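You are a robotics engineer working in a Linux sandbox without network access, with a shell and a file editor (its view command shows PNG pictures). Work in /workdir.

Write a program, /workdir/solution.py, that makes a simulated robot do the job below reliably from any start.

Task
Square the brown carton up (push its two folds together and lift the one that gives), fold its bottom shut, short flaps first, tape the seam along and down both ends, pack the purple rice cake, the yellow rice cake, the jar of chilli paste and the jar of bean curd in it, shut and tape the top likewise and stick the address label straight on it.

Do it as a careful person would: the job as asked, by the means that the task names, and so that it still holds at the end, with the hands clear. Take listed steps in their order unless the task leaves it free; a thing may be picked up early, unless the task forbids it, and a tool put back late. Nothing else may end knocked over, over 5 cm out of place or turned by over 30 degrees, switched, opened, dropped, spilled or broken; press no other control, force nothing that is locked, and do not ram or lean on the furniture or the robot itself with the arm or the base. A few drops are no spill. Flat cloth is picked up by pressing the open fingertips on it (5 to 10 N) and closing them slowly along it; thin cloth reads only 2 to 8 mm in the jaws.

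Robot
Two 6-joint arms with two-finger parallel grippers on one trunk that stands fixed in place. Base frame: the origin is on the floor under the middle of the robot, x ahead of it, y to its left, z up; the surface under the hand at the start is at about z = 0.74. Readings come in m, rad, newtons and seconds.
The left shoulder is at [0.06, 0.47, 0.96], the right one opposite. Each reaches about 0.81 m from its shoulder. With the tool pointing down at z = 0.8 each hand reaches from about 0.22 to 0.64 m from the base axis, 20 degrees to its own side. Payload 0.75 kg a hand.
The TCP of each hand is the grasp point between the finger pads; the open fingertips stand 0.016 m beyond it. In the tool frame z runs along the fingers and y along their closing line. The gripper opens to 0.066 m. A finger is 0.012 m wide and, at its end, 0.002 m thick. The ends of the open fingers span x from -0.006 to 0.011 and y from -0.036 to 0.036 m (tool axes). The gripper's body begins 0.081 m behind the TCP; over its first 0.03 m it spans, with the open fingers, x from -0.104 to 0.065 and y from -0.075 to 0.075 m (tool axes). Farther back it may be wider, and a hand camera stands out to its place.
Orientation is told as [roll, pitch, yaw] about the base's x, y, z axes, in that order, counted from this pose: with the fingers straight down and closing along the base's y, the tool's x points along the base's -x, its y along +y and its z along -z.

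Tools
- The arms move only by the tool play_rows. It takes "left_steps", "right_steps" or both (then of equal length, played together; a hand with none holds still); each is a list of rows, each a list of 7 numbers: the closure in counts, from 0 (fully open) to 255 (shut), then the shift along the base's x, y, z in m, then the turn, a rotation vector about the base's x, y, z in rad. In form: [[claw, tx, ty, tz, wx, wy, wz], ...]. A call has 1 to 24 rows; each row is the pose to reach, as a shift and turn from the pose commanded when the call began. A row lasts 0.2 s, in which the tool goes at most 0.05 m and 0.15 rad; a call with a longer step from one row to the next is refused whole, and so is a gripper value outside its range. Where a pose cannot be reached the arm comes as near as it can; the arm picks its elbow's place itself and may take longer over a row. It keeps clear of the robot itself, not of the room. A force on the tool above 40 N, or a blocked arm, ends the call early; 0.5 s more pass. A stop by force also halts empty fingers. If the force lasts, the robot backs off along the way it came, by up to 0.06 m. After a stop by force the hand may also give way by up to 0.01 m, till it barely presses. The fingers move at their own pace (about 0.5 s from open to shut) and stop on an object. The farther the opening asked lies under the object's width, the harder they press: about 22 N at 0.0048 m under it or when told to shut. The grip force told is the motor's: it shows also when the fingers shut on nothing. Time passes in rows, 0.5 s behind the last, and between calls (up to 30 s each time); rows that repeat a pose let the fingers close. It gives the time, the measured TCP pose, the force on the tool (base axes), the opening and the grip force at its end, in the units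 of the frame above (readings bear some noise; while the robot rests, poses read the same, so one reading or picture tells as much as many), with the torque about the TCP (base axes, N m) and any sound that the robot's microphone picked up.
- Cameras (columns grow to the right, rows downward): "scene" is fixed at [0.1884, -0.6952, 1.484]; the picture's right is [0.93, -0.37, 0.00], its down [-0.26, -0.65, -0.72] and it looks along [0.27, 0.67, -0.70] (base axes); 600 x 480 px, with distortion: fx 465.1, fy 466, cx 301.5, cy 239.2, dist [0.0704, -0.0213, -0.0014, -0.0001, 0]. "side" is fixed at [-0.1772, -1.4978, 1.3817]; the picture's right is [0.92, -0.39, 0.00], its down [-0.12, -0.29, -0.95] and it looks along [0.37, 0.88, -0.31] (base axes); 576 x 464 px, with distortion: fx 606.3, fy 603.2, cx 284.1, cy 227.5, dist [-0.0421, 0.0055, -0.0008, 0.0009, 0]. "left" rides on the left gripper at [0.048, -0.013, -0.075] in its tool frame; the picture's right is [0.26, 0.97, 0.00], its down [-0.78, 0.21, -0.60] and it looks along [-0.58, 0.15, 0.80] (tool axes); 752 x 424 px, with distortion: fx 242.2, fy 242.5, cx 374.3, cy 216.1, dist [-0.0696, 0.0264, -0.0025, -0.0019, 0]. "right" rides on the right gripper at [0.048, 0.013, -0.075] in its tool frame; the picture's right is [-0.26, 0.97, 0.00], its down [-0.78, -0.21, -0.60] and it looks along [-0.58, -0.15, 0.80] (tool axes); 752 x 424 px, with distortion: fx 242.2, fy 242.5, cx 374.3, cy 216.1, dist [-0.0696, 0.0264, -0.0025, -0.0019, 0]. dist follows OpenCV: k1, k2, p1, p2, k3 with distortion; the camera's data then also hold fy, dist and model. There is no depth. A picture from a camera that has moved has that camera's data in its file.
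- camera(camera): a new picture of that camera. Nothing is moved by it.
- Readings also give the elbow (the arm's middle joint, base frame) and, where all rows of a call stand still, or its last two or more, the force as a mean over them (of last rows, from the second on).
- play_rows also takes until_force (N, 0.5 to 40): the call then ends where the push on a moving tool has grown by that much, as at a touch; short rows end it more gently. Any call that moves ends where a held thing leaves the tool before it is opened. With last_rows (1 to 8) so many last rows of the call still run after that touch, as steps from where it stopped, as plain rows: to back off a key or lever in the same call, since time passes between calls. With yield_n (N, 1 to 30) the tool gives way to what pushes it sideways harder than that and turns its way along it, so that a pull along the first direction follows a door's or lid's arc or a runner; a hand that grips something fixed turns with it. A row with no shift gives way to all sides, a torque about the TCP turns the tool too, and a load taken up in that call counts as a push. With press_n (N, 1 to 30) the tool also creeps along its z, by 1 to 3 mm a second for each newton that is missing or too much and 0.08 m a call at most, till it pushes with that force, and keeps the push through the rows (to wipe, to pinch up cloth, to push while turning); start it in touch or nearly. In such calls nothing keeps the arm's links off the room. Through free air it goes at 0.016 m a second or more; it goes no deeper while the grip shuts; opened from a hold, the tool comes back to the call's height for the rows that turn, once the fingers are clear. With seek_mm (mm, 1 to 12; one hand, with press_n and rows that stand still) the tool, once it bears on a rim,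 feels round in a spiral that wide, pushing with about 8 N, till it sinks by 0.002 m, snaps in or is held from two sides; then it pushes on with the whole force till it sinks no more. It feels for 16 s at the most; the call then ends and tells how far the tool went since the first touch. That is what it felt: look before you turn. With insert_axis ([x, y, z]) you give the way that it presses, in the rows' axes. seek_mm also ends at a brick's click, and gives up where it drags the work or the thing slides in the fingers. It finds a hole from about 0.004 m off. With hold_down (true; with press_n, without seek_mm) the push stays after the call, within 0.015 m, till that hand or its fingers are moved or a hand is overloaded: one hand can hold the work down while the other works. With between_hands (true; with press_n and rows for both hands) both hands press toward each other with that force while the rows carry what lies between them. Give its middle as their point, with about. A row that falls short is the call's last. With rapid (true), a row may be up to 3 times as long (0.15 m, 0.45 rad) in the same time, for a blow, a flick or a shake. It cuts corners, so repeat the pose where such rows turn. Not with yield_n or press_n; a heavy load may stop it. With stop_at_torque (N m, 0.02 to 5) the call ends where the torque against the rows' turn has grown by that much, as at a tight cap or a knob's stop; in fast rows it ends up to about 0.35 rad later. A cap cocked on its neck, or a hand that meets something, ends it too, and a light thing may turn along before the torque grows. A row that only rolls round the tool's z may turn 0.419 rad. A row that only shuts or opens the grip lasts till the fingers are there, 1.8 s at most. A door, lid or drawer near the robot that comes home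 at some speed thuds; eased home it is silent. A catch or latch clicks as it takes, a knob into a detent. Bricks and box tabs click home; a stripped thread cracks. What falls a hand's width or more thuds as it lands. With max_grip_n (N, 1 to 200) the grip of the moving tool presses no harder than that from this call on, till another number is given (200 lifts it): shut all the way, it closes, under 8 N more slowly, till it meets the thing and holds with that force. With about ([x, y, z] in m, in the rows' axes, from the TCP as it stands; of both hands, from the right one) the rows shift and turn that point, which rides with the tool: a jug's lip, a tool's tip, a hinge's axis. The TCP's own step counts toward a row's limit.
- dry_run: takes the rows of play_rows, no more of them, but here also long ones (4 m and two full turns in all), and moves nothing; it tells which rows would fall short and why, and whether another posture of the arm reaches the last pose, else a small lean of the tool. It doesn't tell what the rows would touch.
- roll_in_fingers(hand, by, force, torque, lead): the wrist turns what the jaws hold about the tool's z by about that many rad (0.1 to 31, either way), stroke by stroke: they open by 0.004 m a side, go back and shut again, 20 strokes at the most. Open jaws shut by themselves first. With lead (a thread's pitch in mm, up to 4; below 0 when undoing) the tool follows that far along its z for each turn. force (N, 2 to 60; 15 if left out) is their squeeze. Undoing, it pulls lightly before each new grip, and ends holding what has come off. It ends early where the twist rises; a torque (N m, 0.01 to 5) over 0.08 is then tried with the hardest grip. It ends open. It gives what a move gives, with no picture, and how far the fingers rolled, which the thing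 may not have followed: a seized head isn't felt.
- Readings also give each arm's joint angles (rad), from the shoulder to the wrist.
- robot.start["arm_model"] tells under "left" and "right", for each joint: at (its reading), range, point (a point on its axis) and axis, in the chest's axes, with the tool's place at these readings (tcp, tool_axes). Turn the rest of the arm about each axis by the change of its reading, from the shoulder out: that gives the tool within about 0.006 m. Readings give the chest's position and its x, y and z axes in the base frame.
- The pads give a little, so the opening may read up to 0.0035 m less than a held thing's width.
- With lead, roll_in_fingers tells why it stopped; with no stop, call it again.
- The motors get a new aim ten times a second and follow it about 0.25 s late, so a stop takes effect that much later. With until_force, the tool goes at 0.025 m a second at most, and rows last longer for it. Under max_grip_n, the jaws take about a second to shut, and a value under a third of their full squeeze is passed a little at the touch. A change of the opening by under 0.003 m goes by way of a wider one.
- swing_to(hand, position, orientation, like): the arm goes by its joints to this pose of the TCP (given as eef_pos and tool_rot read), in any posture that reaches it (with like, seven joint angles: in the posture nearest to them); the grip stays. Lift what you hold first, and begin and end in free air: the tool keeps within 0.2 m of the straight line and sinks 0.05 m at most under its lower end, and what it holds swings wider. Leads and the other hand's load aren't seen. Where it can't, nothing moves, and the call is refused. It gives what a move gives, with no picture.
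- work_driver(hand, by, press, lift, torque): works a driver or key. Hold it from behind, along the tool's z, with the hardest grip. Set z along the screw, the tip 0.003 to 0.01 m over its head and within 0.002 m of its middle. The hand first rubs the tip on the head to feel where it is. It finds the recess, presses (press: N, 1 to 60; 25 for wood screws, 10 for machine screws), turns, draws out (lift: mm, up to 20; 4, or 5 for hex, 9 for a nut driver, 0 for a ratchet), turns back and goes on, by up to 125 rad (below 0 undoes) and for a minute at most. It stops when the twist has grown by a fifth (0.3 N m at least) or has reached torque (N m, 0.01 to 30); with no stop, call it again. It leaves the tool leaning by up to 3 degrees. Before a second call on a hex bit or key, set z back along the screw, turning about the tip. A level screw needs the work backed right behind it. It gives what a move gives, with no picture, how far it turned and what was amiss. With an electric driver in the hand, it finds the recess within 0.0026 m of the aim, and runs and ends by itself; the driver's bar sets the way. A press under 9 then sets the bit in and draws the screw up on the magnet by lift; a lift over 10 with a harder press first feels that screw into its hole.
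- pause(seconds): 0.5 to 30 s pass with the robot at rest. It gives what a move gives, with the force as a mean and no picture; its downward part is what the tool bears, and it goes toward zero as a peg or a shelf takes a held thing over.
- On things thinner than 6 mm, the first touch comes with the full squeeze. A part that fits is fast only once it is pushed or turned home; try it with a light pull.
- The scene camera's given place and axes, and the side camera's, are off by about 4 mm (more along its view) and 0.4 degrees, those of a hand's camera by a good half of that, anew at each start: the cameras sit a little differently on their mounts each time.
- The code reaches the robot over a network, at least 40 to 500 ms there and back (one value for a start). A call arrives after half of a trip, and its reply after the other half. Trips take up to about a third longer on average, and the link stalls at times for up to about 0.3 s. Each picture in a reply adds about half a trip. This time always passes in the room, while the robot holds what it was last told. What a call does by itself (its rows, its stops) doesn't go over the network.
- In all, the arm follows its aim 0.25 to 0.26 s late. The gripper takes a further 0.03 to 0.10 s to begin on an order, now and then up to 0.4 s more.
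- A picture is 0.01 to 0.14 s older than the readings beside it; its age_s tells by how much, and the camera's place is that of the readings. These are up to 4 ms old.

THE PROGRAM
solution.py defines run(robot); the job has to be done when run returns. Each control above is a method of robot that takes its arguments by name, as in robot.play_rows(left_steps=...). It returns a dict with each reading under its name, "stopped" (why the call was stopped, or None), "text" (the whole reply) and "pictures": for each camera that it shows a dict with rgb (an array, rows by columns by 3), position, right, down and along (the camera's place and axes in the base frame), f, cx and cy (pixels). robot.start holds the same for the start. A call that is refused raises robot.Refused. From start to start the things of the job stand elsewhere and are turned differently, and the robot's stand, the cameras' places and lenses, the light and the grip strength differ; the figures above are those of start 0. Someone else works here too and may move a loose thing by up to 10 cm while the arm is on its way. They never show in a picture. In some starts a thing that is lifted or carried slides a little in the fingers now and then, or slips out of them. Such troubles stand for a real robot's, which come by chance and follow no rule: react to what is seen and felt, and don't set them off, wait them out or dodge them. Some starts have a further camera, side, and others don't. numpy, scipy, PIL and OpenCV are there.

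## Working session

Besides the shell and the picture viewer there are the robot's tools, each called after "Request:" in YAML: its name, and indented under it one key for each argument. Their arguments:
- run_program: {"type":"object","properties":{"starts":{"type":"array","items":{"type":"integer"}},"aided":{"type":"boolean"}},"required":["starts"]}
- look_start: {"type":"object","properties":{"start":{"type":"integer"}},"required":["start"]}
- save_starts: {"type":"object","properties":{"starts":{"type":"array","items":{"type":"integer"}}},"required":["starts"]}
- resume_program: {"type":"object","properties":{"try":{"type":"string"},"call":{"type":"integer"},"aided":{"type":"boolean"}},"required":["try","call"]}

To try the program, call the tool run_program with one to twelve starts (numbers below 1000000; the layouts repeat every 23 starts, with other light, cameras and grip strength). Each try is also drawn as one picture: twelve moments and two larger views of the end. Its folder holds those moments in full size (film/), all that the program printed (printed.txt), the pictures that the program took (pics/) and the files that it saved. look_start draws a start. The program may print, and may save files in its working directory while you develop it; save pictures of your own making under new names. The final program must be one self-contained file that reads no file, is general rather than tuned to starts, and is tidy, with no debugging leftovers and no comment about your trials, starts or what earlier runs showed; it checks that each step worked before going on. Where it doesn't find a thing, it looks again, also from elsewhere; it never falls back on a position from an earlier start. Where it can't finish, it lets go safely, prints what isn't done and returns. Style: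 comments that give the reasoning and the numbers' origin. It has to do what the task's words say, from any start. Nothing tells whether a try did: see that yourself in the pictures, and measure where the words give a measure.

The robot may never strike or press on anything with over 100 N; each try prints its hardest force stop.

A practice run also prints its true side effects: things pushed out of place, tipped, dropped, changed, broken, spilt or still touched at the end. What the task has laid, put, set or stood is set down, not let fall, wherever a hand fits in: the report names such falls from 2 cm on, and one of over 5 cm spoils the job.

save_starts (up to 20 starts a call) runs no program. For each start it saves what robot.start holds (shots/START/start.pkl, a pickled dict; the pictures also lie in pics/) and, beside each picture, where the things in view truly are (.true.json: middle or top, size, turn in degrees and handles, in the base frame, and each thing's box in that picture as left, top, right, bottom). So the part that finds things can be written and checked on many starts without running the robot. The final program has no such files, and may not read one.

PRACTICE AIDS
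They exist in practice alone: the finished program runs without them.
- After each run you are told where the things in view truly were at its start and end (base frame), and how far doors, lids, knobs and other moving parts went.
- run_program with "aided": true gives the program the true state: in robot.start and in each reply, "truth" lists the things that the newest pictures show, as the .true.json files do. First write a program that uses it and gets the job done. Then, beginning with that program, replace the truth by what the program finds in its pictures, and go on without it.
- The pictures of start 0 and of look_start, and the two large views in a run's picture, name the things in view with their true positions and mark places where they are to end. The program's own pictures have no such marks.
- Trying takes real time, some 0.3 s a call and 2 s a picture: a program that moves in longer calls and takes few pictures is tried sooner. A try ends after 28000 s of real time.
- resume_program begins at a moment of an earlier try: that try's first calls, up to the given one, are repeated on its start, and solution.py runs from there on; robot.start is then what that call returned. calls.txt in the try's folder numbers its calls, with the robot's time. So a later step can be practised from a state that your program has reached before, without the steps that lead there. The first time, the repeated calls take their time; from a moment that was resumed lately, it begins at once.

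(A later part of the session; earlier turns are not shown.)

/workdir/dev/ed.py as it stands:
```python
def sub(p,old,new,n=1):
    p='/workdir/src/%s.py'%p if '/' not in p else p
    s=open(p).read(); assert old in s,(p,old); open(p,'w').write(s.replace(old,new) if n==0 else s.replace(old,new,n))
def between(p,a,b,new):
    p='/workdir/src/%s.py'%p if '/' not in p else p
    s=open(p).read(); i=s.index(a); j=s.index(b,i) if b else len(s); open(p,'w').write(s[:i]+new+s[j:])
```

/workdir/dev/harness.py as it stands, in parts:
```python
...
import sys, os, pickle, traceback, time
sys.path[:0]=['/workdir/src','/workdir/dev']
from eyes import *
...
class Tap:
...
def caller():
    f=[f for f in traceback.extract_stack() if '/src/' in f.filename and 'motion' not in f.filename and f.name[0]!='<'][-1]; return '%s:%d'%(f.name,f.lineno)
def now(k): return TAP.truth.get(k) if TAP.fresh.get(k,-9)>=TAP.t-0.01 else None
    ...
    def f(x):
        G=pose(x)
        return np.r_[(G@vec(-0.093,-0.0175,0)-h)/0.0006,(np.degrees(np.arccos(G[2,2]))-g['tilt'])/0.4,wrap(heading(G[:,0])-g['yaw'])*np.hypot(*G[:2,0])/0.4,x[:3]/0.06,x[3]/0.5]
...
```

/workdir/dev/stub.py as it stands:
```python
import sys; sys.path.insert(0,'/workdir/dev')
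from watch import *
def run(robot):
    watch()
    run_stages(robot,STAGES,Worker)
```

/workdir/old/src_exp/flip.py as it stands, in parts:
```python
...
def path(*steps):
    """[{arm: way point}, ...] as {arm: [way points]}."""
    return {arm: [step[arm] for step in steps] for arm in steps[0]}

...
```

Request:
run_program:
  starts: [0,3]
  aided: true

```text
start 0: the program ran to its end; ended at 42 s after 30 calls; force stops 0; side effects: pc chilli is still touched; picture: runs/086_start0/film.png
truly, at the start (base frame, m): brown carton middle [0.426, -0.101, 0.742], turned -90.0 degrees; purple rice cake middle [0.363, 0.127, 0.758], turned -103.0 degrees; brown carton inside top [0.376, -0.101, 0.828], turned -90.0 degrees; yellow rice cake middle [0.367, 0.222, 0.758], turned -82.0 degrees; jar of chilli paste middle [0.335, 0.339, 0.769], turned -65.0 degrees; jar of bean curd middle [0.529, 0.121, 0.769], turned 94.0 degrees; address label middle [0.617, 0.247, 0.815], turned -68.0 degrees; brown carton left bottom flap middle [0.331, -0.066, 0.749], turned to 0.0 degrees (shut 90.0, open 0.0); brown carton front bottom flap middle [0.327, -0.101, 0.742], turned to 0.0 degrees (shut 90.0, open 0.0); label feeder middle [0.641, 0.257, 0.777], turned -68.0 degrees; brown carton left wall middle [0.426, -0.066, 0.749], turned to 2.0 degrees (shut 90.0, open 0.0); brown carton back bottom flap middle [0.327, -0.271, 0.752], turned to 0.0 degrees (shut 90.0, open 0.0); brown carton right bottom flap middle [0.331, -0.306, 0.745], turned to -0.0 degrees (shut 90.0, open 0.0); brown carton back wall middle [0.426, -0.271, 0.752], turned to 178.0 degrees (shut 90.0, open 0.0); brown carton left top flap middle [0.521, -0.065, 0.749], turned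 to 0.0 degrees (shut 90.0, open 0.0); brown carton front top flap middle [0.525, -0.101, 0.742], turned to 0.0 degrees (shut 90.0, open 0.0)
truly, at the end (base frame, m): purple rice cake middle [0.363, 0.127, 0.758], turned -103.0 degrees; brown carton inside top [0.376, -0.101, 0.828], turned -90.0 degrees; yellow rice cake middle [0.367, 0.222, 0.758], turned -82.0 degrees; jar of chilli paste middle [0.418, 0.34, 0.888], turned -62.0 degrees; jar of bean curd middle [0.529, 0.121, 0.769], turned 94.0 degrees; address label middle [0.617, 0.247, 0.815], turned -68.0 degrees; label feeder middle [0.641, 0.257, 0.777], turned -68.0 degrees; brown carton right bottom flap middle [0.331, -0.306, 0.745], turned to -0.0 degrees (shut 90.0, open 0.0); brown carton back bottom flap middle [0.327, -0.271, 0.752], turned to 0.0 degrees (shut 90.0, open 0.0); brown carton right wall middle [0.426, -0.306, 0.745], turned to 2.0 degrees (shut 90.0, open 0.0); red tape gun middle [0.455, -0.474, 0.769], turned 8.0 degrees; brown carton back wall middle [0.426, -0.271, 0.752], turned to 178.0 degrees (shut 90.0, open 0.0); brown carton left wall middle [0.426, -0.066, 0.749], turned to 2.0 degrees (shut 90.0, open 0.0); brown carton right top flap middle [0.521, -0.306, 0.745], turned to -0.0 degrees (shut 90.0, open 0.0); brown carton back top flap middle [0.525, -0.27, 0.752], turned to 0.0 degrees (shut 90.0, open 0.0); brown carton left bottom flap middle [0.331, -0.066, 0.749], turned to 0.0 degrees (shut 90.0, open 0.0)
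truly, parts that move: brown carton left bottom flap turns from 90 (shut) to 0 (open) degrees: 0 at the start, 0 to 0 on the way, 0 at the end; brown carton front bottom flap turns from 90 (shut) to 0 (open) degrees: 0 at the start, 0 to 0 on the way, 0 at the end; brown carton left wall turns from 90 (shut) to 0 (open) degrees: 2 at the start, 2 to 2 on the way, 2 at the end; brown carton back bottom flap turns from 90 (shut) to 0 (open) degrees: 0 at the start, 0 to 0 on the way, 0 at the end; brown carton right bottom flap turns from 90 (shut) to 0 (open) degrees: -0 at the start, -0 to -0 on the way, -0 at the end; brown carton back wall turns from 90 (shut) to 0 (open) degrees: 178 at the start, 178 to 178 on the way, 178 at the end; brown carton left top flap turns from 90 (shut) to 0 (open) degrees: 0 at the start, 0 to 0 on the way, 0 at the end; brown carton front top flap turns from 90 (shut) to 0 (open) degrees: 0 at the start, 0 to 0 on the way, 0 at the end
survey@7   41 FAILED in drop IndexError('list index out of range')

start 3: the program ran to its end; ended at 46 s after 28 calls; force stops 0; side effects: pc chilli is still touched; picture: runs/086_start3/film.png
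truly, at the start (base frame, m): brown carton middle [0.46, -0.015, 0.742], turned -90.0 degrees; purple rice cake middle [0.385, 0.185, 0.758], turned -87.0 degrees; brown carton inside top [0.41, -0.015, 0.828], turned -90.0 degrees; yellow rice cake middle [0.373, 0.288, 0.758], turned 73.0 degrees; jar of chilli paste middle [0.515, 0.172, 0.769], turned -90.0 degrees; jar of bean curd middle [0.663, 0.153, 0.769], turned -59.0 degrees; address label middle [0.565, 0.285, 0.815], turned -90.0 degrees; brown carton front bottom flap middle [0.361, -0.015, 0.742], turned to 0.0 degrees (shut 90.0, open 0.0); brown carton left bottom flap middle [0.365, 0.02, 0.749], turned to 0.0 degrees (shut 90.0, open 0.0); brown carton back bottom flap middle [0.361, -0.185, 0.752], turned to 0.0 degrees (shut 90.0, open 0.0); label feeder middle [0.591, 0.285, 0.777], turned -90.0 degrees; brown carton right bottom flap middle [0.365, -0.22, 0.745], turned to -0.0 degrees (shut 90.0, open 0.0); brown carton left wall middle [0.46, 0.02, 0.749], turned to 2.0 degrees (shut 90.0, open 0.0); brown carton back wall middle [0.46, -0.185, 0.752], turned to 178.0 degrees (shut 90.0, open 0.0); brown carton right wall middle [0.46, -0.22, 0.745], turned to 2.0 degrees (shut 90.0, open 0.0); brown carton front top flap middle [0.559, -0.015, 0.742], turned to 0.0 degrees (shut 90.0, open 0.0)
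truly, at the end (base frame, m): purple rice cake middle [0.385, 0.185, 0.758], turned -87.0 degrees; brown carton inside top [0.41, -0.015, 0.828], turned -90.0 degrees; yellow rice cake middle [0.373, 0.288, 0.758], turned 73.0 degrees; jar of chilli paste middle [0.418, 0.406, 0.891], turned -139.0 degrees; jar of bean curd middle [0.663, 0.153, 0.769], turned -59.0 degrees; address label middle [0.565, 0.285, 0.815], turned -90.0 degrees; label feeder middle [0.591, 0.285, 0.777], turned -90.0 degrees; red tape gun middle [0.474, -0.426, 0.769], turned 10.0 degrees; brown carton left wall middle [0.46, 0.02, 0.749], turned to 2.0 degrees (shut 90.0, open 0.0); brown carton right bottom flap middle [0.365, -0.22, 0.745], turned to -0.0 degrees (shut 90.0, open 0.0); brown carton left bottom flap middle [0.365, 0.02, 0.749], turned to 0.0 degrees (shut 90.0, open 0.0); brown carton back bottom flap middle [0.361, -0.185, 0.752], turned to 0.0 degrees (shut 90.0, open 0.0); brown carton left top flap middle [0.555, 0.02, 0.749], turned to 0.0 degrees (shut 90.0, open 0.0); brown carton right wall middle [0.46, -0.22, 0.745], turned to 2.0 degrees (shut 90.0, open 0.0); brown carton back wall middle [0.46, -0.185, 0.752], turned to 178.0 degrees (shut 90.0, open 0.0)
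truly, parts that move: brown carton front bottom flap turns from 90 (shut) to 0 (open) degrees: 0 at the start, 0 to 0 on the way, 0 at the end; brown carton left bottom flap turns from 90 (shut) to 0 (open) degrees: 0 at the start, 0 to 0 on the way, 0 at the end; brown carton back bottom flap turns from 90 (shut) to 0 (open) degrees: 0 at the start, 0 to 0 on the way, 0 at the end; brown carton right bottom flap turns from 90 (shut) to 0 (open) degrees: -0 at the start, -0 to -0 on the way, -0 at the end; brown carton left wall turns from 90 (shut) to 0 (open) degrees: 2 at the start, 2 to 2 on the way, 2 at the end; brown carton back wall turns from 90 (shut) to 0 (open) degrees: 178 at the start, 178 to 178 on the way, 178 at the end; brown carton right wall turns from 90 (shut) to 0 (open) degrees: 2 at the start, 2 to 2 on the way, 2 at the end; brown carton front top flap turns from 90 (shut) to 0 (open) degrees: 0 at the start, 0 to 0 on the way, 0 at the end
survey@7   45 FAILED in drop IndexError('list index out of range')
```

```bash
cd /workdir; python3 - <<'EOF'
import sys; sys.path.insert(0,'/workdir/dev')
from ed import *
sub('/workdir/dev/harness.py',"f=[f for f in traceback.extract_stack() if '/src/' in f.filename and 'motion' not in f.filename and f.name[0]!='<'][-1]","f=[f for f in traceback.extract_stack() if ('/src/' in f.filename or 'solution' in f.filename) and 'motion' not in f.filename and f.name[0]!='<'][-1]")
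EOF
```

```text
(no output)
```

Request:
run_program:
  starts: [0,3]
  aided: true

```text
start 0: the program ran to its end; ended at 163 s after 123 calls; force stops 0; side effects: pc chilli was dropped, not set down; pc tofu was dropped, not set down; jar of chilli paste was let fall 10 cm into its place; jar of bean curd was let fall 11 cm into its place; picture: runs/087_start0/film.png
truly, at the start (base frame, m): brown carton middle [0.426, -0.101, 0.742], turned -90.0 degrees; purple rice cake middle [0.363, 0.127, 0.758], turned -103.0 degrees; brown carton inside top [0.376, -0.101, 0.828], turned -90.0 degrees; yellow rice cake middle [0.367, 0.222, 0.758], turned -82.0 degrees; jar of chilli paste middle [0.335, 0.339, 0.769], turned -65.0 degrees; jar of bean curd middle [0.529, 0.121, 0.769], turned 94.0 degrees; address label middle [0.617, 0.247, 0.815], turned -68.0 degrees; brown carton left bottom flap middle [0.331, -0.066, 0.749], turned to 0.0 degrees (shut 90.0, open 0.0); brown carton front bottom flap middle [0.327, -0.101, 0.742], turned to 0.0 degrees (shut 90.0, open 0.0); label feeder middle [0.641, 0.257, 0.777], turned -68.0 degrees; brown carton left wall middle [0.426, -0.066, 0.749], turned to 2.0 degrees (shut 90.0, open 0.0); brown carton back bottom flap middle [0.327, -0.271, 0.752], turned to 0.0 degrees (shut 90.0, open 0.0); brown carton right bottom flap middle [0.331, -0.306, 0.745], turned to -0.0 degrees (shut 90.0, open 0.0); brown carton back wall middle [0.426, -0.271, 0.752], turned to 178.0 degrees (shut 90.0, open 0.0); brown carton left top flap middle [0.521, -0.065, 0.749], turned to 0.0 degrees (shut 90.0, open 0.0); brown carton front top flap middle [0.525, -0.101, 0.742], turned to 0.0 degrees (shut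 90.0, open 0.0)
truly, at the end (base frame, m): brown carton middle [0.426, -0.101, 0.742], turned -90.0 degrees; purple rice cake middle [0.363, 0.127, 0.758], turned -103.0 degrees; brown carton inside top [0.376, -0.101, 0.828], turned -90.0 degrees; yellow rice cake middle [0.367, 0.222, 0.758], turned -82.0 degrees; jar of chilli paste middle [0.421, 0.339, 0.769], turned -60.0 degrees; jar of bean curd middle [0.444, 0.408, 0.766], turned 57.0 degrees; address label middle [0.617, 0.247, 0.815], turned -68.0 degrees; brown carton right bottom flap middle [0.331, -0.306, 0.745], turned to -0.0 degrees (shut 90.0, open 0.0); brown carton back bottom flap middle [0.327, -0.271, 0.752], turned to 0.0 degrees (shut 90.0, open 0.0); red tape gun middle [0.455, -0.474, 0.769], turned 8.0 degrees; brown carton right wall middle [0.426, -0.306, 0.745], turned to 2.0 degrees (shut 90.0, open 0.0); brown carton back wall middle [0.426, -0.271, 0.752], turned to 178.0 degrees (shut 90.0, open 0.0); brown carton right top flap middle [0.521, -0.306, 0.745], turned to -0.0 degrees (shut 90.0, open 0.0); brown carton back top flap middle [0.525, -0.27, 0.752], turned to 0.0 degrees (shut 90.0, open 0.0)
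truly, parts that move: brown carton left bottom flap turns from 90 (shut) to 0 (open) degrees: 0 at the start, 0 to 0 on the way, 0 at the end; brown carton front bottom flap turns from 90 (shut) to 0 (open) degrees: 0 at the start, 0 to 0 on the way, 0 at the end; brown carton left wall turns from 90 (shut) to 0 (open) degrees: 2 at the start, 2 to 2 on the way, 2 at the end; brown carton back bottom flap turns from 90 (shut) to 0 (open) degrees: 0 at the start, 0 to 0 on the way, 0 at the end; brown carton right bottom flap turns from 90 (shut) to 0 (open) degrees: -0 at the start, -0 to -0 on the way, -0 at the end; brown carton back wall turns from 90 (shut) to 0 (open) degrees: 178 at the start, 178 to 178 on the way, 178 at the end; brown carton left top flap turns from 90 (shut) to 0 (open) degrees: 0 at the start, 0 to 0 on the way, 0 at the end; brown carton front top flap turns from 90 (shut) to 0 (open) degrees: 0 at the start, 0 to 0 on the way, 0 at the end
survey@7   48 dropped {'name': 'jar of chilli paste', 'centre': [0.4, 0.356, 0.769], 'size': [0.052, 0.052, 0.058], 'yaw': -61.0, 'tilt': 0, 'foot_top_z': [0.74, 0.798]}
  63 dropped {'name': 'jar of chilli paste', 'centre': [0.43, 0.324, 0.769], 'size': [0.052, 0.052, 0.058], 'yaw': -61.0, 'tilt': 0, 'foot_top_z': [0.74, 0.798]}
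  80 after jar_shape [0.42 0.34 0.  ] {'name': 'jar of chilli paste', 'centre': [0.419, 0.339, 0.769], 'size': [0.052, 0.052, 0.058], 'yaw': -60.0, 'tilt': 0, 'foot_top_z': [0.74, 0.798]}
  92 after2 jar_shape [0.42 0.34 0.  ] {'name': 'jar of chilli paste', 'centre': [0.421, 0.339, 0.769], 'size': [0.052, 0.052, 0.058], 'yaw': -60.0, 'tilt': 0, 'foot_top_z': [0.74, 0.798]}
 121 dropped {'name': 'jar of bean curd', 'centre': [0.444, 0.408, 0.766], 'size': [0.052, 0.052, 0.058], 'yaw': 57.0, 'tilt': 90, 'foot_top_z': [0.73, 0.803]}
 123 find jar of bean curd NOT FOUND [  0.444   0.408 147.   ]
 130 find jar of bean curd NOT FOUND [  0.444   0.408 147.   ]
 134 find jar of bean curd [  0.43   0.41 -26.35] err -13,2,0 51/1.00
 137 find jar of bean curd NOT FOUND [  0.444   0.408 147.   ]
 141 find jar of bean curd [  0.43   0.41 -26.64] err -13,2,0 55/1.00
 145 find jar of bean curd NOT FOUND [  0.444   0.408 147.   ]
 149 find jar of bean curd [  0.43   0.41 -26.26] err -13,1,0 53/1.00
 153 find jar of bean curd NOT FOUND [  0.444   0.408 147.   ]
 157 find jar of bean curd [  0.43   0.41 -26.14] err -13,3,0 54/1.00
 157 (pick:129) the jar of bean curd could not be gripped
 157 FAILED the jar of bean curd could not be gripped
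drop@123

start 3: the program ran to its end; ended at 178 s after 135 calls; force stops 0; side effects: pc chilli was dropped, not set down; pc tofu was dropped, not set down; jar of chilli paste was let fall 12 cm into its place; jar of bean curd was let fall 11 cm into its place; picture: runs/087_start3/film.png
truly, at the start (base frame, m): brown carton middle [0.46, -0.015, 0.742], turned -90.0 degrees; purple rice cake middle [0.385, 0.185, 0.758], turned -87.0 degrees; brown carton inside top [0.41, -0.015, 0.828], turned -90.0 degrees; yellow rice cake middle [0.373, 0.288, 0.758], turned 73.0 degrees; jar of chilli paste middle [0.515, 0.172, 0.769], turned -90.0 degrees; jar of bean curd middle [0.663, 0.153, 0.769], turned -59.0 degrees; address label middle [0.565, 0.285, 0.815], turned -90.0 degrees; brown carton front bottom flap middle [0.361, -0.015, 0.742], turned to 0.0 degrees (shut 90.0, open 0.0); brown carton left bottom flap middle [0.365, 0.02, 0.749], turned to 0.0 degrees (shut 90.0, open 0.0); brown carton back bottom flap middle [0.361, -0.185, 0.752], turned to 0.0 degrees (shut 90.0, open 0.0); label feeder middle [0.591, 0.285, 0.777], turned -90.0 degrees; brown carton right bottom flap middle [0.365, -0.22, 0.745], turned to -0.0 degrees (shut 90.0, open 0.0); brown carton left wall middle [0.46, 0.02, 0.749], turned to 2.0 degrees (shut 90.0, open 0.0); brown carton back wall middle [0.46, -0.185, 0.752], turned to 178.0 degrees (shut 90.0, open 0.0); brown carton right wall middle [0.46, -0.22, 0.745], turned to 2.0 degrees (shut 90.0, open 0.0); brown carton front top flap middle [0.559, -0.015, 0.742], turned to 0.0 degrees (shut 90.0, open 0.0)
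truly, at the end (base frame, m): brown carton middle [0.46, -0.015, 0.742], turned -90.0 degrees; purple rice cake middle [0.385, 0.185, 0.758], turned -87.0 degrees; brown carton inside top [0.41, -0.015, 0.828], turned -90.0 degrees; yellow rice cake middle [0.373, 0.288, 0.758], turned 73.0 degrees; jar of chilli paste middle [0.417, 0.395, 0.769], turned -131.0 degrees; jar of bean curd middle [0.518, 0.435, 0.769], turned -63.0 degrees; address label middle [0.565, 0.285, 0.815], turned -90.0 degrees; label feeder middle [0.591, 0.285, 0.777], turned -90.0 degrees; red tape gun middle [0.474, -0.426, 0.769], turned 10.0 degrees; brown carton right bottom flap middle [0.365, -0.22, 0.745], turned to -0.0 degrees (shut 90.0, open 0.0); brown carton back bottom flap middle [0.361, -0.185, 0.752], turned to 0.0 degrees (shut 90.0, open 0.0); brown carton right wall middle [0.46, -0.22, 0.745], turned to 2.0 degrees (shut 90.0, open 0.0); brown carton left wall middle [0.46, 0.02, 0.749], turned to 2.0 degrees (shut 90.0, open 0.0); brown carton left top flap middle [0.555, 0.02, 0.749], turned to 0.0 degrees (shut 90.0, open 0.0); brown carton back wall middle [0.46, -0.185, 0.752], turned to 178.0 degrees (shut 90.0, open 0.0)
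truly, parts that move: brown carton front bottom flap turns from 90 (shut) to 0 (open) degrees: 0 at the start, 0 to 0 on the way, 0 at the end; brown carton left bottom flap turns from 90 (shut) to 0 (open) degrees: 0 at the start, 0 to 0 on the way, 0 at the end; brown carton back bottom flap turns from 90 (shut) to 0 (open) degrees: 0 at the start, 0 to 0 on the way, 0 at the end; brown carton right bottom flap turns from 90 (shut) to 0 (open) degrees: -0 at the start, -0 to -0 on the way, -0 at the end; brown carton left wall turns from 90 (shut) to 0 (open) degrees: 2 at the start, 2 to 2 on the way, 2 at the end; brown carton back wall turns from 90 (shut) to 0 (open) degrees: 178 at the start, 178 to 178 on the way, 178 at the end; brown carton right wall turns from 90 (shut) to 0 (open) degrees: 2 at the start, 2 to 2 on the way, 2 at the end; brown carton front top flap turns from 90 (shut) to 0 (open) degrees: 0 at the start, 0 to 0 on the way, 0 at the end
survey@7   48 dropped {'name': 'jar of chilli paste', 'centre': [0.396, 0.421, 0.769], 'size': [0.052, 0.052, 0.058], 'yaw': -130.0, 'tilt': 0, 'foot_top_z': [0.74, 0.798]}
  67 dropped {'name': 'jar of chilli paste', 'centre': [0.438, 0.403, 0.769], 'size': [0.052, 0.052, 0.058], 'yaw': -129.0, 'tilt': 0, 'foot_top_z': [0.74, 0.798]}
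  83 after jar_shape [0.42 0.4  0.  ] {'name': 'jar of chilli paste', 'centre': [0.417, 0.395, 0.769], 'size': [0.052, 0.052, 0.058], 'yaw': -131.0, 'tilt': 0, 'foot_top_z': [0.74, 0.798]}
  99 after2 jar_shape [0.42 0.4  0.  ] {'name': 'jar of chilli paste', 'centre': [0.417, 0.395, 0.769], 'size': [0.052, 0.052, 0.058], 'yaw': -131.0, 'tilt': 0, 'foot_top_z': [0.74, 0.798]}
 130 dropped {'name': 'jar of bean curd', 'centre': [0.495, 0.454, 0.769], 'size': [0.052, 0.052, 0.058], 'yaw': -65.0, 'tilt': 0, 'foot_top_z': [0.74, 0.798]}
 147 dropped {'name': 'jar of bean curd', 'centre': [0.524, 0.419, 0.769], 'size': [0.052, 0.052, 0.058], 'yaw': -64.0, 'tilt': 0, 'foot_top_z': [0.74, 0.798]}
 165 after jar_shape [0.52 0.44 0.  ] {'name': 'jar of bean curd', 'centre': [0.518, 0.436, 0.769], 'size': [0.052, 0.052, 0.058], 'yaw': -63.0, 'tilt': 0, 'foot_top_z': [0.74, 0.798]}
 177 after2 jar_shape [0.52 0.44 0.  ] {'name': 'jar of bean curd', 'centre': [0.518, 0.435, 0.769], 'size': [0.052, 0.052, 0.058], 'yaw': -63.0, 'tilt': 0, 'foot_top_z': [0.74, 0.798]}
drop@135
```

```bash
cd /workdir && ls && wc -l src/* && cat dev/stub.py && ls runs | tail -20
```

```text
dev
old
pics
runs
shots
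solution.py
src
start0
summ.py
      0 src/__pycache__
    247 src/core.py
    354 src/eyes.py
    251 src/fold.py
    177 src/goods.py
      5 src/header.txt
     44 src/job.py
    109 src/label.py
    148 src/motion.py
     50 src/pack.py
    212 src/room.py
    189 src/sight.py
    276 src/square.py
    279 src/tape.py
   2341 totalwc: src/__pycache__: Is a directory
```

```bash
cd /workdir && cat src/core.py src/sight.py
```

```text
import copy
import itertools

import cv2
import numpy as np
from scipy.optimize import least_squares
from scipy.spatial import ConvexHull
from scipy.spatial.transform import Rotation

# ---------------------------------------------------------------- geometry

X, Y, Z = np.eye(3)
DOWN = np.diag([-1.0, 1.0, -1.0])       # the tool's axes at roll = pitch = yaw = 0


def vec(*values):
    return np.array(values, float)


def unit(v):
    return np.asarray(v, float) / np.linalg.norm(v)


def cos_sin(degrees):
    return np.cos(np.radians(degrees)), np.sin(np.radians(degrees))


def rot(v):
    return cv2.Rodrigues(np.asarray(v, float))[0]


def turn(axis, degrees):
    return rot(unit(axis) * np.radians(degrees))


def rotvec(R):
    return Rotation.from_matrix(R).as_rotvec()


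def slerp(R0, R1, t):
    return rot(rotvec(R1 @ R0.T) * t) @ R0


def heading(v):
    return np.degrees(np.arctan2(v[1], v[0]))


def wrap(degrees, period=360):
    return (degrees + period / 2) % period - period / 2


def frame(z, x):
    """Tool axes with the fingers along z and the tool's x as near to x as may be."""
    z = unit(z)
    x = unit(x - z * (x @ z))
    return np.column_stack([x, np.cross(z, x), z])


def lean(toward, degrees):
    """The direction that is tilted from straight down toward a level direction."""
    c, s = cos_sin(degrees)
    return toward * s - Z * c


class Failed(Exception):
    """A step did not work."""


class Slipped(Failed):
    """What a hand held has left it."""


# ---------------------------------------------------------------- the arms

# Link lengths and joint ranges as robot.start["arm_model"] gives them, without its idle third joint.
UPPER_ARM, FOREARM, HAND = vec(0.05955, 0, 0.3), 0.3, 0.1998
JOINT_LOW = vec(-3.054, -1.815, 0.035, -3.054, -1.833, -3.054)
JOINT_HIGH = vec(3.054, 1.222, 3.107, 3.054, 2.199, 3.054)
# Each joint is a spring (N m/rad) with a dead band from friction (rad), and sags under the weight
# (N) of the hand, the forearm and the upper arm: fitted to the joint readings under known loads.
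STIFFNESS = vec(78, 265, 227, 55, 95, 20)
DEAD_BAND = vec(0.0038, 0.0105, 0.0095, 0.0035, 0.0033, 0.005)
LINK_WEIGHTS = vec(2.2, 8.0, 13.0)
REACH = 0.592                           # from the shoulder to the wrist, with the elbow still bent
LOWEST_ELBOW = vec(0.301, 0.054)        # out and up from the shoulder, with its pitch just short of the stop
FINGERTIP = vec(0, 0, 0.016)            # tool frame
TOE, HEEL = FINGERTIP - X * 0.006, FINGERTIP + X * 0.006        # its two corners
FULL_OPENING = 0.066


class Way:
    """Where a hand is to be: the tool point `point` at `at`, pushing with the force `push`."""

    def __init__(self, at, R, point=(0, 0, 0), push=(0, 0, 0), gap=None):
        self.R, self.point, self.push, self.gap = R, vec(*point), vec(*push), gap
        self.p = at - R @ self.point

    @property
    def at(self):
        return self.p + self.R @ self.point

    def moved(self, by=0, push=None, gap=None):
        return Way(self.at + by, self.R, self.point, self.push if push is None else push, gap)

    def toward(self, other, t):
        """The way point at the fraction t; the tool turns about the other's tool point."""
        start = self.p + self.R @ other.point
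        return Way(start + (other.at - start) * t, slerp(self.R, other.R, t), other.point,
                   self.push + (other.push - self.push) * t, other.gap)


def listed(paths):
    """{arm: way point}, {arm: [way points]} or [{arm: way point}, ...] as {arm: [way points]}."""
    if isinstance(paths, list):
        return {arm: [ways[arm] for ways in paths] for arm in paths[0]}
    return {arm: [path] if isinstance(path, Way) else path for arm, path in paths.items()}


class Arm:
    """One arm's readings, its kinematics and what it must be told to stand at a way point."""

    def __init__(self, name, start):
        self.name = name
        self.side = 1.0 if name == "left" else -1.0
        self.shoulder = vec(0.06, 0.47 * self.side, 0.96)
        self.empty()
        self.bias = np.zeros(6)                 # what the spring model misses, learnt on the way
        self.twist = 0.0                        # degrees by which the hand is found to be turned about the vertical
        self.read(start)
        self.gap = FULL_OPENING
        self.rebase()
        # At rest the arm already hangs below its command by the sag.
        self.command = self.fk(self.q + self.sag(self.q, self.goal))[:2]
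        self.slack, self.adrift = np.zeros(6), False

    def carry(self, thing, weight, centre, points):
        """Take note of a load: its weight, its centre and the points that span it, in the tool frame."""
        self.held, self.load, self.carried = thing, (weight, centre), np.column_stack([points, np.zeros(len(points))])

    def empty(self):
        self.carry(None, 0.0, np.zeros(3), np.zeros((0, 3)))

    def read(self, reply):
        self.p = vec(*reply[self.name + "_eef_pos"])
        self.R = Rotation.from_euler("xyz", reply[self.name + "_tool_rot"]).as_matrix() @ DOWN
        self.force = vec(*reply[self.name + "_wrist_force"])
        self.torque = vec(*reply[self.name + "_wrist_torque"])
        self.width = reply[self.name + "_grip_width"]
        joints = np.delete(reply[self.name + "_joint angles"], 2)
        self.q = self.nearest(self.p, self.R, joints, margin=-0.1)
        if self.q is None or np.abs(self.q - joints).max() > 0.05:
            self.q = joints

    def rebase(self):
        """After a stop the command lies near the measured pose; the next free move tells how near."""
        self.command, self.adrift = (self.p, self.R), True
        self.goal, self.q_goal = Way(self.p, self.R), self.q
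        self.slack = np.clip(-self.sag(self.q, self.goal), -DEAD_BAND, DEAD_BAND)

    def point(self, local):
        return self.p + self.R @ local

    def behind(self):
        """By how much the hand has stayed behind its way point."""
        return self.goal.at - self.point(self.goal.point)

    def fk(self, q):
        """TCP, tool axes, the joints' places and the joints' axes."""
        s = -self.side
        R0 = rot(Z * s * q[0])
        R1 = R0 @ rot(Y * q[1])
        R2 = R1 @ rot(Y * q[2])
        R3 = R2 @ rot(Z * s * q[3])
        R = R3 @ rot(Y * q[4]) @ rot(Z * s * q[5])
        elbow = self.shoulder + R1 @ UPPER_ARM
        wrist = elbow + R2[:, 2] * FOREARM
        places = np.array([self.shoulder, self.shoulder, elbow, wrist, wrist, wrist])
        axes = np.array([Z * s, R0[:, 1], R0[:, 1], R2[:, 2] * s, R3[:, 1], R[:, 2] * s])
        return wrist + R[:, 2] * HAND, R, places, axes

    def ik(self, p, R, margin=0.0):
        """The postures (elbow up, wrist bent either way) that reach the pose."""
        s = -self.side
        w = p - R[:, 2] * HAND - self.shoulder
        upper, offset = np.linalg.norm(UPPER_ARM), np.arctan2(UPPER_ARM[0], UPPER_ARM[2])
        c = (w @ w - upper ** 2 - FOREARM ** 2) / (2 * upper * FOREARM)
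        if abs(c) > 1:
            return []
        bend, swing = np.arccos(c), np.arctan2(w[1], w[0])
        q1 = np.arctan2(np.hypot(w[0], w[1]), w[2]) - offset - np.arctan2(
            FOREARM * np.sin(bend), upper + FOREARM * c)
        M = (rot(Z * swing) @ rot(Y * (q1 + bend + offset))).T @ R
        postures = [vec(s * swing, q1, bend + offset, s * np.arctan2(k * M[1, 2], k * M[0, 2]),
                        k * np.arccos(np.clip(M[2, 2], -1, 1)), s * np.arctan2(k * M[2, 1], -k * M[2, 0]))
                    for k in (1, -1)]
        # A change of the pose moves the shoulder's pitch about a third as much as the other joints.
        margin = margin * vec(1, 0.35, 1, 1, 1, 1)
        return [q for q in postures if np.all(q > JOINT_LOW + margin) and np.all(q < JOINT_HIGH - margin)]

    def nearest(self, p, R, like, margin=0.0):
        return min(self.ik(p, R, margin), key=lambda q: np.abs(q - like).sum(), default=None)

    def posture(self, way, margin=0.0):
        """The posture with the wrist bent forward, which leaves its joints the most room."""
        for q in self.ik(way.p, way.R, margin):
            if q[4] > 1.5 * margin:
                return q
        raise Failed("the %s hand cannot reach %s" % (self.name, np.round(way.p, 3)))

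    def eased(self, way):
        """The way point with the hand leant toward the shoulder, by up to 20 degrees, if the arm is too short."""
        axis, R = np.cross(way.p - way.R[:, 2] * HAND - way.at, self.shoulder - way.at), way.R
        for degrees in np.arange(0.5, 20.1, 0.5):
            wrist = way.at - R @ (way.point + Z * HAND) - self.shoulder
            from_elbow = vec(np.hypot(*wrist[:2]), wrist[2]) - LOWEST_ELBOW
            if np.linalg.norm(wrist) < REACH and (min(from_elbow[0], -from_elbow[1]) < 0 or np.linalg.norm(from_elbow) < FOREARM):
                break
            R = turn(axis, degrees) @ way.R
        return Way(way.at, R, way.point, way.push, way.gap)

    def sag(self, q, way):
        """How far the joints give under the arm's weight, the load and the push."""
        p, R, places, axes = self.fk(q)

        def torques(force, at):
            return np.einsum("ij,ij->i", np.cross(axes, at - places), force[None])

        hand, fore, upper = LINK_WEIGHTS
        moment = torques(Z * hand, p) + torques(way.push, p + R @ way.point)
        moment += torques(Z * self.load[0], p + R @ self.load[1])
        moment[:3] += torques(Z * (fore - hand), places[3])[:3]
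        moment[:2] += torques(Z * (upper - fore), places[2])[:2]
        return moment / STIFFNESS

    def plan(self, ways):
        """For each way point its posture, the friction's state and the pose to command."""
        q, slack, plan = self.q_goal, self.slack, []
        for way in map(self.eased, ways):
            new = self.nearest(way.p, way.R, q)
            # Near a straight wrist joints 4 and 6 may swing against each other; elsewhere a jump
            # means that a joint has run out of its range.
            if new is None or np.abs(new - q).max() > (0.7 if abs(q[4]) > 0.3 else 2.0):
                raise Failed("the %s hand cannot reach %s" % (self.name, np.round(way.p, 3)))
            slack = np.clip(slack + 4 * (new - q), -DEAD_BAND, DEAD_BAND)
            q = new
            plan.append((way, q, slack, self.fk(q + slack + self.bias + self.sag(q, way))[:2]))
        return plan
from core import *

# ---------------------------------------------------------------- pictures

DARK, LIGHT, GREEN, BROWN, CREAM, ORANGE, YELLOW, RED, PURPLE, PRINT = range(10)
# Typical (log red/green, log blue/green) of each surface once the greys are balanced.
SHADES = [(LIGHT, 0, 0), (LIGHT, 0.08, 0.08), (GREEN, -0.23, -0.17), (BROWN, 0.2, -0.25), (BROWN, 0.23, -0.42),
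          (CREAM, 0.04, -0.21), (ORANGE, 0.42, -0.55), (ORANGE, 0.39, -0.85), (YELLOW, 0.14, -0.78),
          (YELLOW, 0.19, -1.2), (RED, 0.75, -0.08), (RED, 1.1, -0.2), (PURPLE, 0.33, 0.33), (PRINT, -0.55, -0.45)]


def chroma(rgb):
    light = np.log(cv2.GaussianBlur(rgb.astype(np.float32), (0, 0), 0.8) + 4)
    return light[..., [0, 2]] - light[..., [1]], light[..., 1]


def colour_cast(rgb):
    """The chroma of the picture's greys: walls, the robot and its fingers."""
    shade, light = chroma(rgb)
    shade, cast = shade[light > 3.6], np.zeros(2)
    for radius in (0.2, 0.12, 0.08):
        cast = np.median(shade[np.linalg.norm(shade - cast, axis=1) < radius], axis=0)
    return cast


def grow(mask, pixels):
    """The mask widened, or with a negative count narrowed, by so many pixels."""
    disc = cv2.getStructuringElement(cv2.MORPH_ELLIPSE, (2 * abs(pixels) + 1,) * 2)
    return (cv2.dilate if pixels > 0 else cv2.erode)(mask.astype(np.uint8), disc) > 0


def blobs(mask, least):
    """The mask's connected pieces of at least so many pixels, the largest first."""
    count, labels, stats, _ = cv2.connectedComponentsWithStats(mask.astype(np.uint8))
    return [labels == k for k in 1 + np.argsort(-stats[1:, 4]) if stats[k, 4] >= least]


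class View:
    """A picture with its camera and the colour class of each pixel."""

    def __init__(self, picture, cast, arm=None):
        self.rgb, self.mount = picture["rgb"], arm or "scene"
        self.position = vec(*picture["position"])
        self.axes = np.array([picture["right"], picture["down"], picture["along"]], float)
        self.lens = vec([picture["f"], 0, picture["cx"]], [0, picture.get("fy", picture["f"]), picture["cy"]], [0, 0, 1])
        self.dist = vec(*picture.get("dist", (0,) * 5))
        self.f = picture["f"]
        self.pivot = arm.p if arm else self.position
        shade, self.light = chroma(self.rgb)
        self.shade = shade - cast.astype(np.float32)
        gaps = [(self.shade[..., 0] - a) ** 2 + (self.shade[..., 1] - b) ** 2 for _, a, b in SHADES]
        self.colour = np.array([name for name, _, _ in SHADES])[np.argmin(gaps, axis=0)]
        self.colour[(self.light < 3.1) & (self.colour != RED) | (self.light < 4.5) & (self.colour == LIGHT)] = DARK

    def shows(self, *colours):
        return np.isin(self.colour, colours)

    def rays(self, pixels):
        flat = cv2.undistortPoints(np.array(pixels, float).reshape(-1, 1, 2), self.lens, self.dist)[:, 0]
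        rays = np.column_stack([flat, np.ones(len(flat))]) @ self.axes
        return rays / np.linalg.norm(rays, axis=1, keepdims=True)

    def on_level(self, pixels, z):
        rays = self.rays(pixels)
        return self.position + rays * ((z - self.position[2]) / np.minimum(rays[:, 2], -1e-3))[:, None]

    def project(self, points):
        """The pixels of the points; those behind the camera or far to its side land outside the picture."""
        local = (np.reshape(points, (-1, 3)) - self.position) @ self.axes.T
        x, y = (local[:, :2] / np.maximum(local[:, 2:], 1e-6)).T
        r2 = np.minimum(x * x + y * y, 4.0)
        k1, k2, p1, p2, _ = self.dist
        scale = 1 + k1 * r2 + k2 * r2 * r2
        flat = np.column_stack([x * scale + 2 * p1 * x * y + p2 * (r2 + 2 * x * x),
                                y * scale + 2 * p2 * x * y + p1 * (r2 + 2 * y * y)])
        return np.where(r2[:, None] < 4.0, flat * np.diag(self.lens)[:2] + self.lens[:2, 2], -1e4)

    def sample(self, image, points, outside=0):
        """The image's values at the points."""
        x, y = np.round(self.project(points)).astype(int).T
        inside = (x >= 0) & (y >= 0) & (x < image.shape[1]) & (y < image.shape[0])
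        values = np.full((len(x), *image.shape[2:]), outside, image.dtype)
        values[inside] = image[y[inside], x[inside]]
        return values.reshape(np.shape(points)[:-1] + image.shape[2:])

    def corrected(self, error):
        """The same picture with its camera turned about the pivot and shifted."""
        view, R = copy.copy(self), rot(error[:3])
        view.position, view.axes = self.pivot + error[3:] + R @ (self.position - self.pivot), self.axes @ R.T
        return view

    def outside(self, parts, rays):
        """By how many pixels each ray passes outside the convex parts; negative inside."""
        distance = np.full(len(rays), np.inf)
        for points in parts:
            faces = ConvexHull(np.vstack([points - self.position, np.zeros(3)])).equations
            sides = faces[np.abs(faces[:, 3]) < 1e-9, :3]
            if len(sides):
                distance = np.minimum(distance, (rays @ sides.T).max(axis=1))
        return np.minimum(distance, 1) * self.f

    def silhouette(self, parts, margin=0):
        """The pixels that the parts cover, widened by a margin in pixels."""
        height, width = self.colour.shape
        grid = np.stack(np.meshgrid(np.arange(1.5, width, 4), np.arange(1.5, height, 4)), axis=-1)
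        distance = self.outside(parts, self.rays(grid)).reshape(grid.shape[:2])
        return cv2.resize(distance, None, fx=4, fy=4)[:height, :width] < margin

    def outline(self, mask, behind=(GREEN,), count=240):
        """Pixels along the mask's border, which of them border on what can only lie behind the thing,
        and the choice of a model's parts that they outline."""
        to_mask, to_ground = (cv2.distanceTransform((~region).astype(np.uint8), cv2.DIST_L2, 5)
                              for region in (mask, grow(grow(self.shows(*behind) & ~mask, -1), 1)))
        # Blur leaves a fringe of mixed colour; the true edge runs along its middle.
        fringe = to_mask + to_ground < 6.5
        contours, _ = cv2.findContours((mask | fringe & (to_mask < to_ground)).astype(np.uint8),
                                       cv2.RETR_EXTERNAL, cv2.CHAIN_APPROX_NONE)
        pixels = np.vstack([contour[:, 0] for contour in contours] + [np.zeros((0, 2), int)])
        pixels = pixels[::len(pixels) // count + 1]
        return self, pixels, to_ground[pixels[:, 1], pixels[:, 0]] < 3.5, list

    def cut_edges(self, within, count=80):
        """The same for the ends of a carton's flaps. They show the corrugation, which has contrast in all directions."""
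        rows, columns = np.gradient(self.light)
        a, b, c = (cv2.GaussianBlur(product, (0, 0), 1.6) for product in (rows * rows, columns * columns, rows * columns))
        contrast = np.sqrt(np.maximum((a + b) / 2 - np.hypot((a - b) / 2, c), 0))
        least = max(0.018, 3 * np.median(contrast[within]))
        pixels = np.argwhere(within & (contrast > least) & (contrast > 0.8 * cv2.dilate(contrast, np.ones((5, 5)))))[:, ::-1]
        pixels = pixels[::max(len(pixels) // count + 1, 4)]
        return self, pixels, np.ones(len(pixels), bool), lambda parts: [flap[1::2] for flap in parts[1:]]


class Fit:
    """A model laid over its outlines in one or more pictures.

    shape(*values) gives the model as convex point sets. The values begin at `guess` and are expected
    within `spread` of it. Each camera's pose error is an unknown too, within what the task states;
    the result is told as the `trusted` arm's readings would tell it."""

    def __init__(self, shape, guess, spread, outlines, trusted=None):
        outlines = [outline for outline in outlines if len(outline[1]) > 8]
        mounts = list(dict.fromkeys(view.mount for view, *_ in outlines))
        scales = np.reshape([[0.05] * 3 + [0.0005 if mount is trusted else 0.006] * 2 + [0.004] if isinstance(mount, Arm)
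                             else [0.005] * 6 for mount in mounts], (-1, 6))
        rays = [view.rays(pixels) for view, pixels, *_ in outlines]
        owner = [mounts.index(view.mount) for view, *_ in outlines]
        sure = np.concatenate([outline[2] for outline in outlines] + [np.zeros(0, bool)])
        guess, spread, size = vec(*guess), vec(*spread), len(guess)
        own = np.repeat(owner, [len(ray) for ray in rays])[:, None] == np.arange(len(mounts))

        def misses(x, nudge=0):
            """How far outside the model each border pixel lies; as such it is half a pixel inside."""
            parts, errors = shape(*(guess + x[:size] * spread)), (x[size:].reshape(-1, 6) + nudge) * scales
            return np.concatenate([view.corrected(errors[k]).outside(choice(parts), ray @ rot(errors[k, :3]).T) + 0.6
                                   for (view, _, _, choice), ray, k in zip(outlines, rays, owner)] + [np.zeros(0)])

        # Gauss-Newton steps in units of the spreads, with ever less weight on pixels that lie far off.
        x, unknowns = np.zeros(size + scales.size), np.eye(size + scales.size)
        gap = misses(x)
        for tolerance in (16, 12, 8, 6, 4, 3, 2, 1.5, 1.5, 1.5) if outlines else ():
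            by_value = np.array([misses(x + 0.01 * nudge) - gap for nudge in unknowns[:size]]).T
            by_error = np.array([misses(x, 0.01 * nudge) - gap for nudge in np.eye(6)]).T
            slopes = np.hstack([by_value, (own[:, :, None] * by_error[:, None]).reshape(len(gap), -1)]) / 0.01
            # A border on what may hide the thing only has to lie within it.
            weights = 0.36 * (sure | (gap > 0)) / (tolerance ** 2 + gap ** 2)
            x = x - np.linalg.solve(slopes.T * weights @ slopes + unknowns, slopes.T * weights @ gap + x)
            gap = misses(x)
        self.values = guess + x[:size] * spread
        self.parts = shape(*self.values)
        self.errors = dict(zip(mounts, x[size:].reshape(-1, 6) * scales))
        self.agreeing = sure & (np.abs(gap) < 2.5)
        self.support = int(self.agreeing.sum())
        self.agreement = self.support / max((sure | (gap > 2.5)).sum(), 1)

    def corrected(self, view):
        return view.corrected(self.errors.get(view.mount, np.zeros(6)))


# ---------------------------------------------------------------- shapes

def box(centre, axes, size):
    signs = np.array(list(itertools.product((-0.5, 0.5), repeat=3)))
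    return centre + (signs * size) @ np.transpose(axes)


def drum(centre, axes, rings):
    """A round body about the third axis, from its (height, radius) rings."""
    c, s = cos_sin(np.arange(0, 360, 15))
    return centre + np.vstack([np.column_stack([c * r, s * r, 0 * c + h]) for h, r in rings]) @ np.transpose(axes)
```

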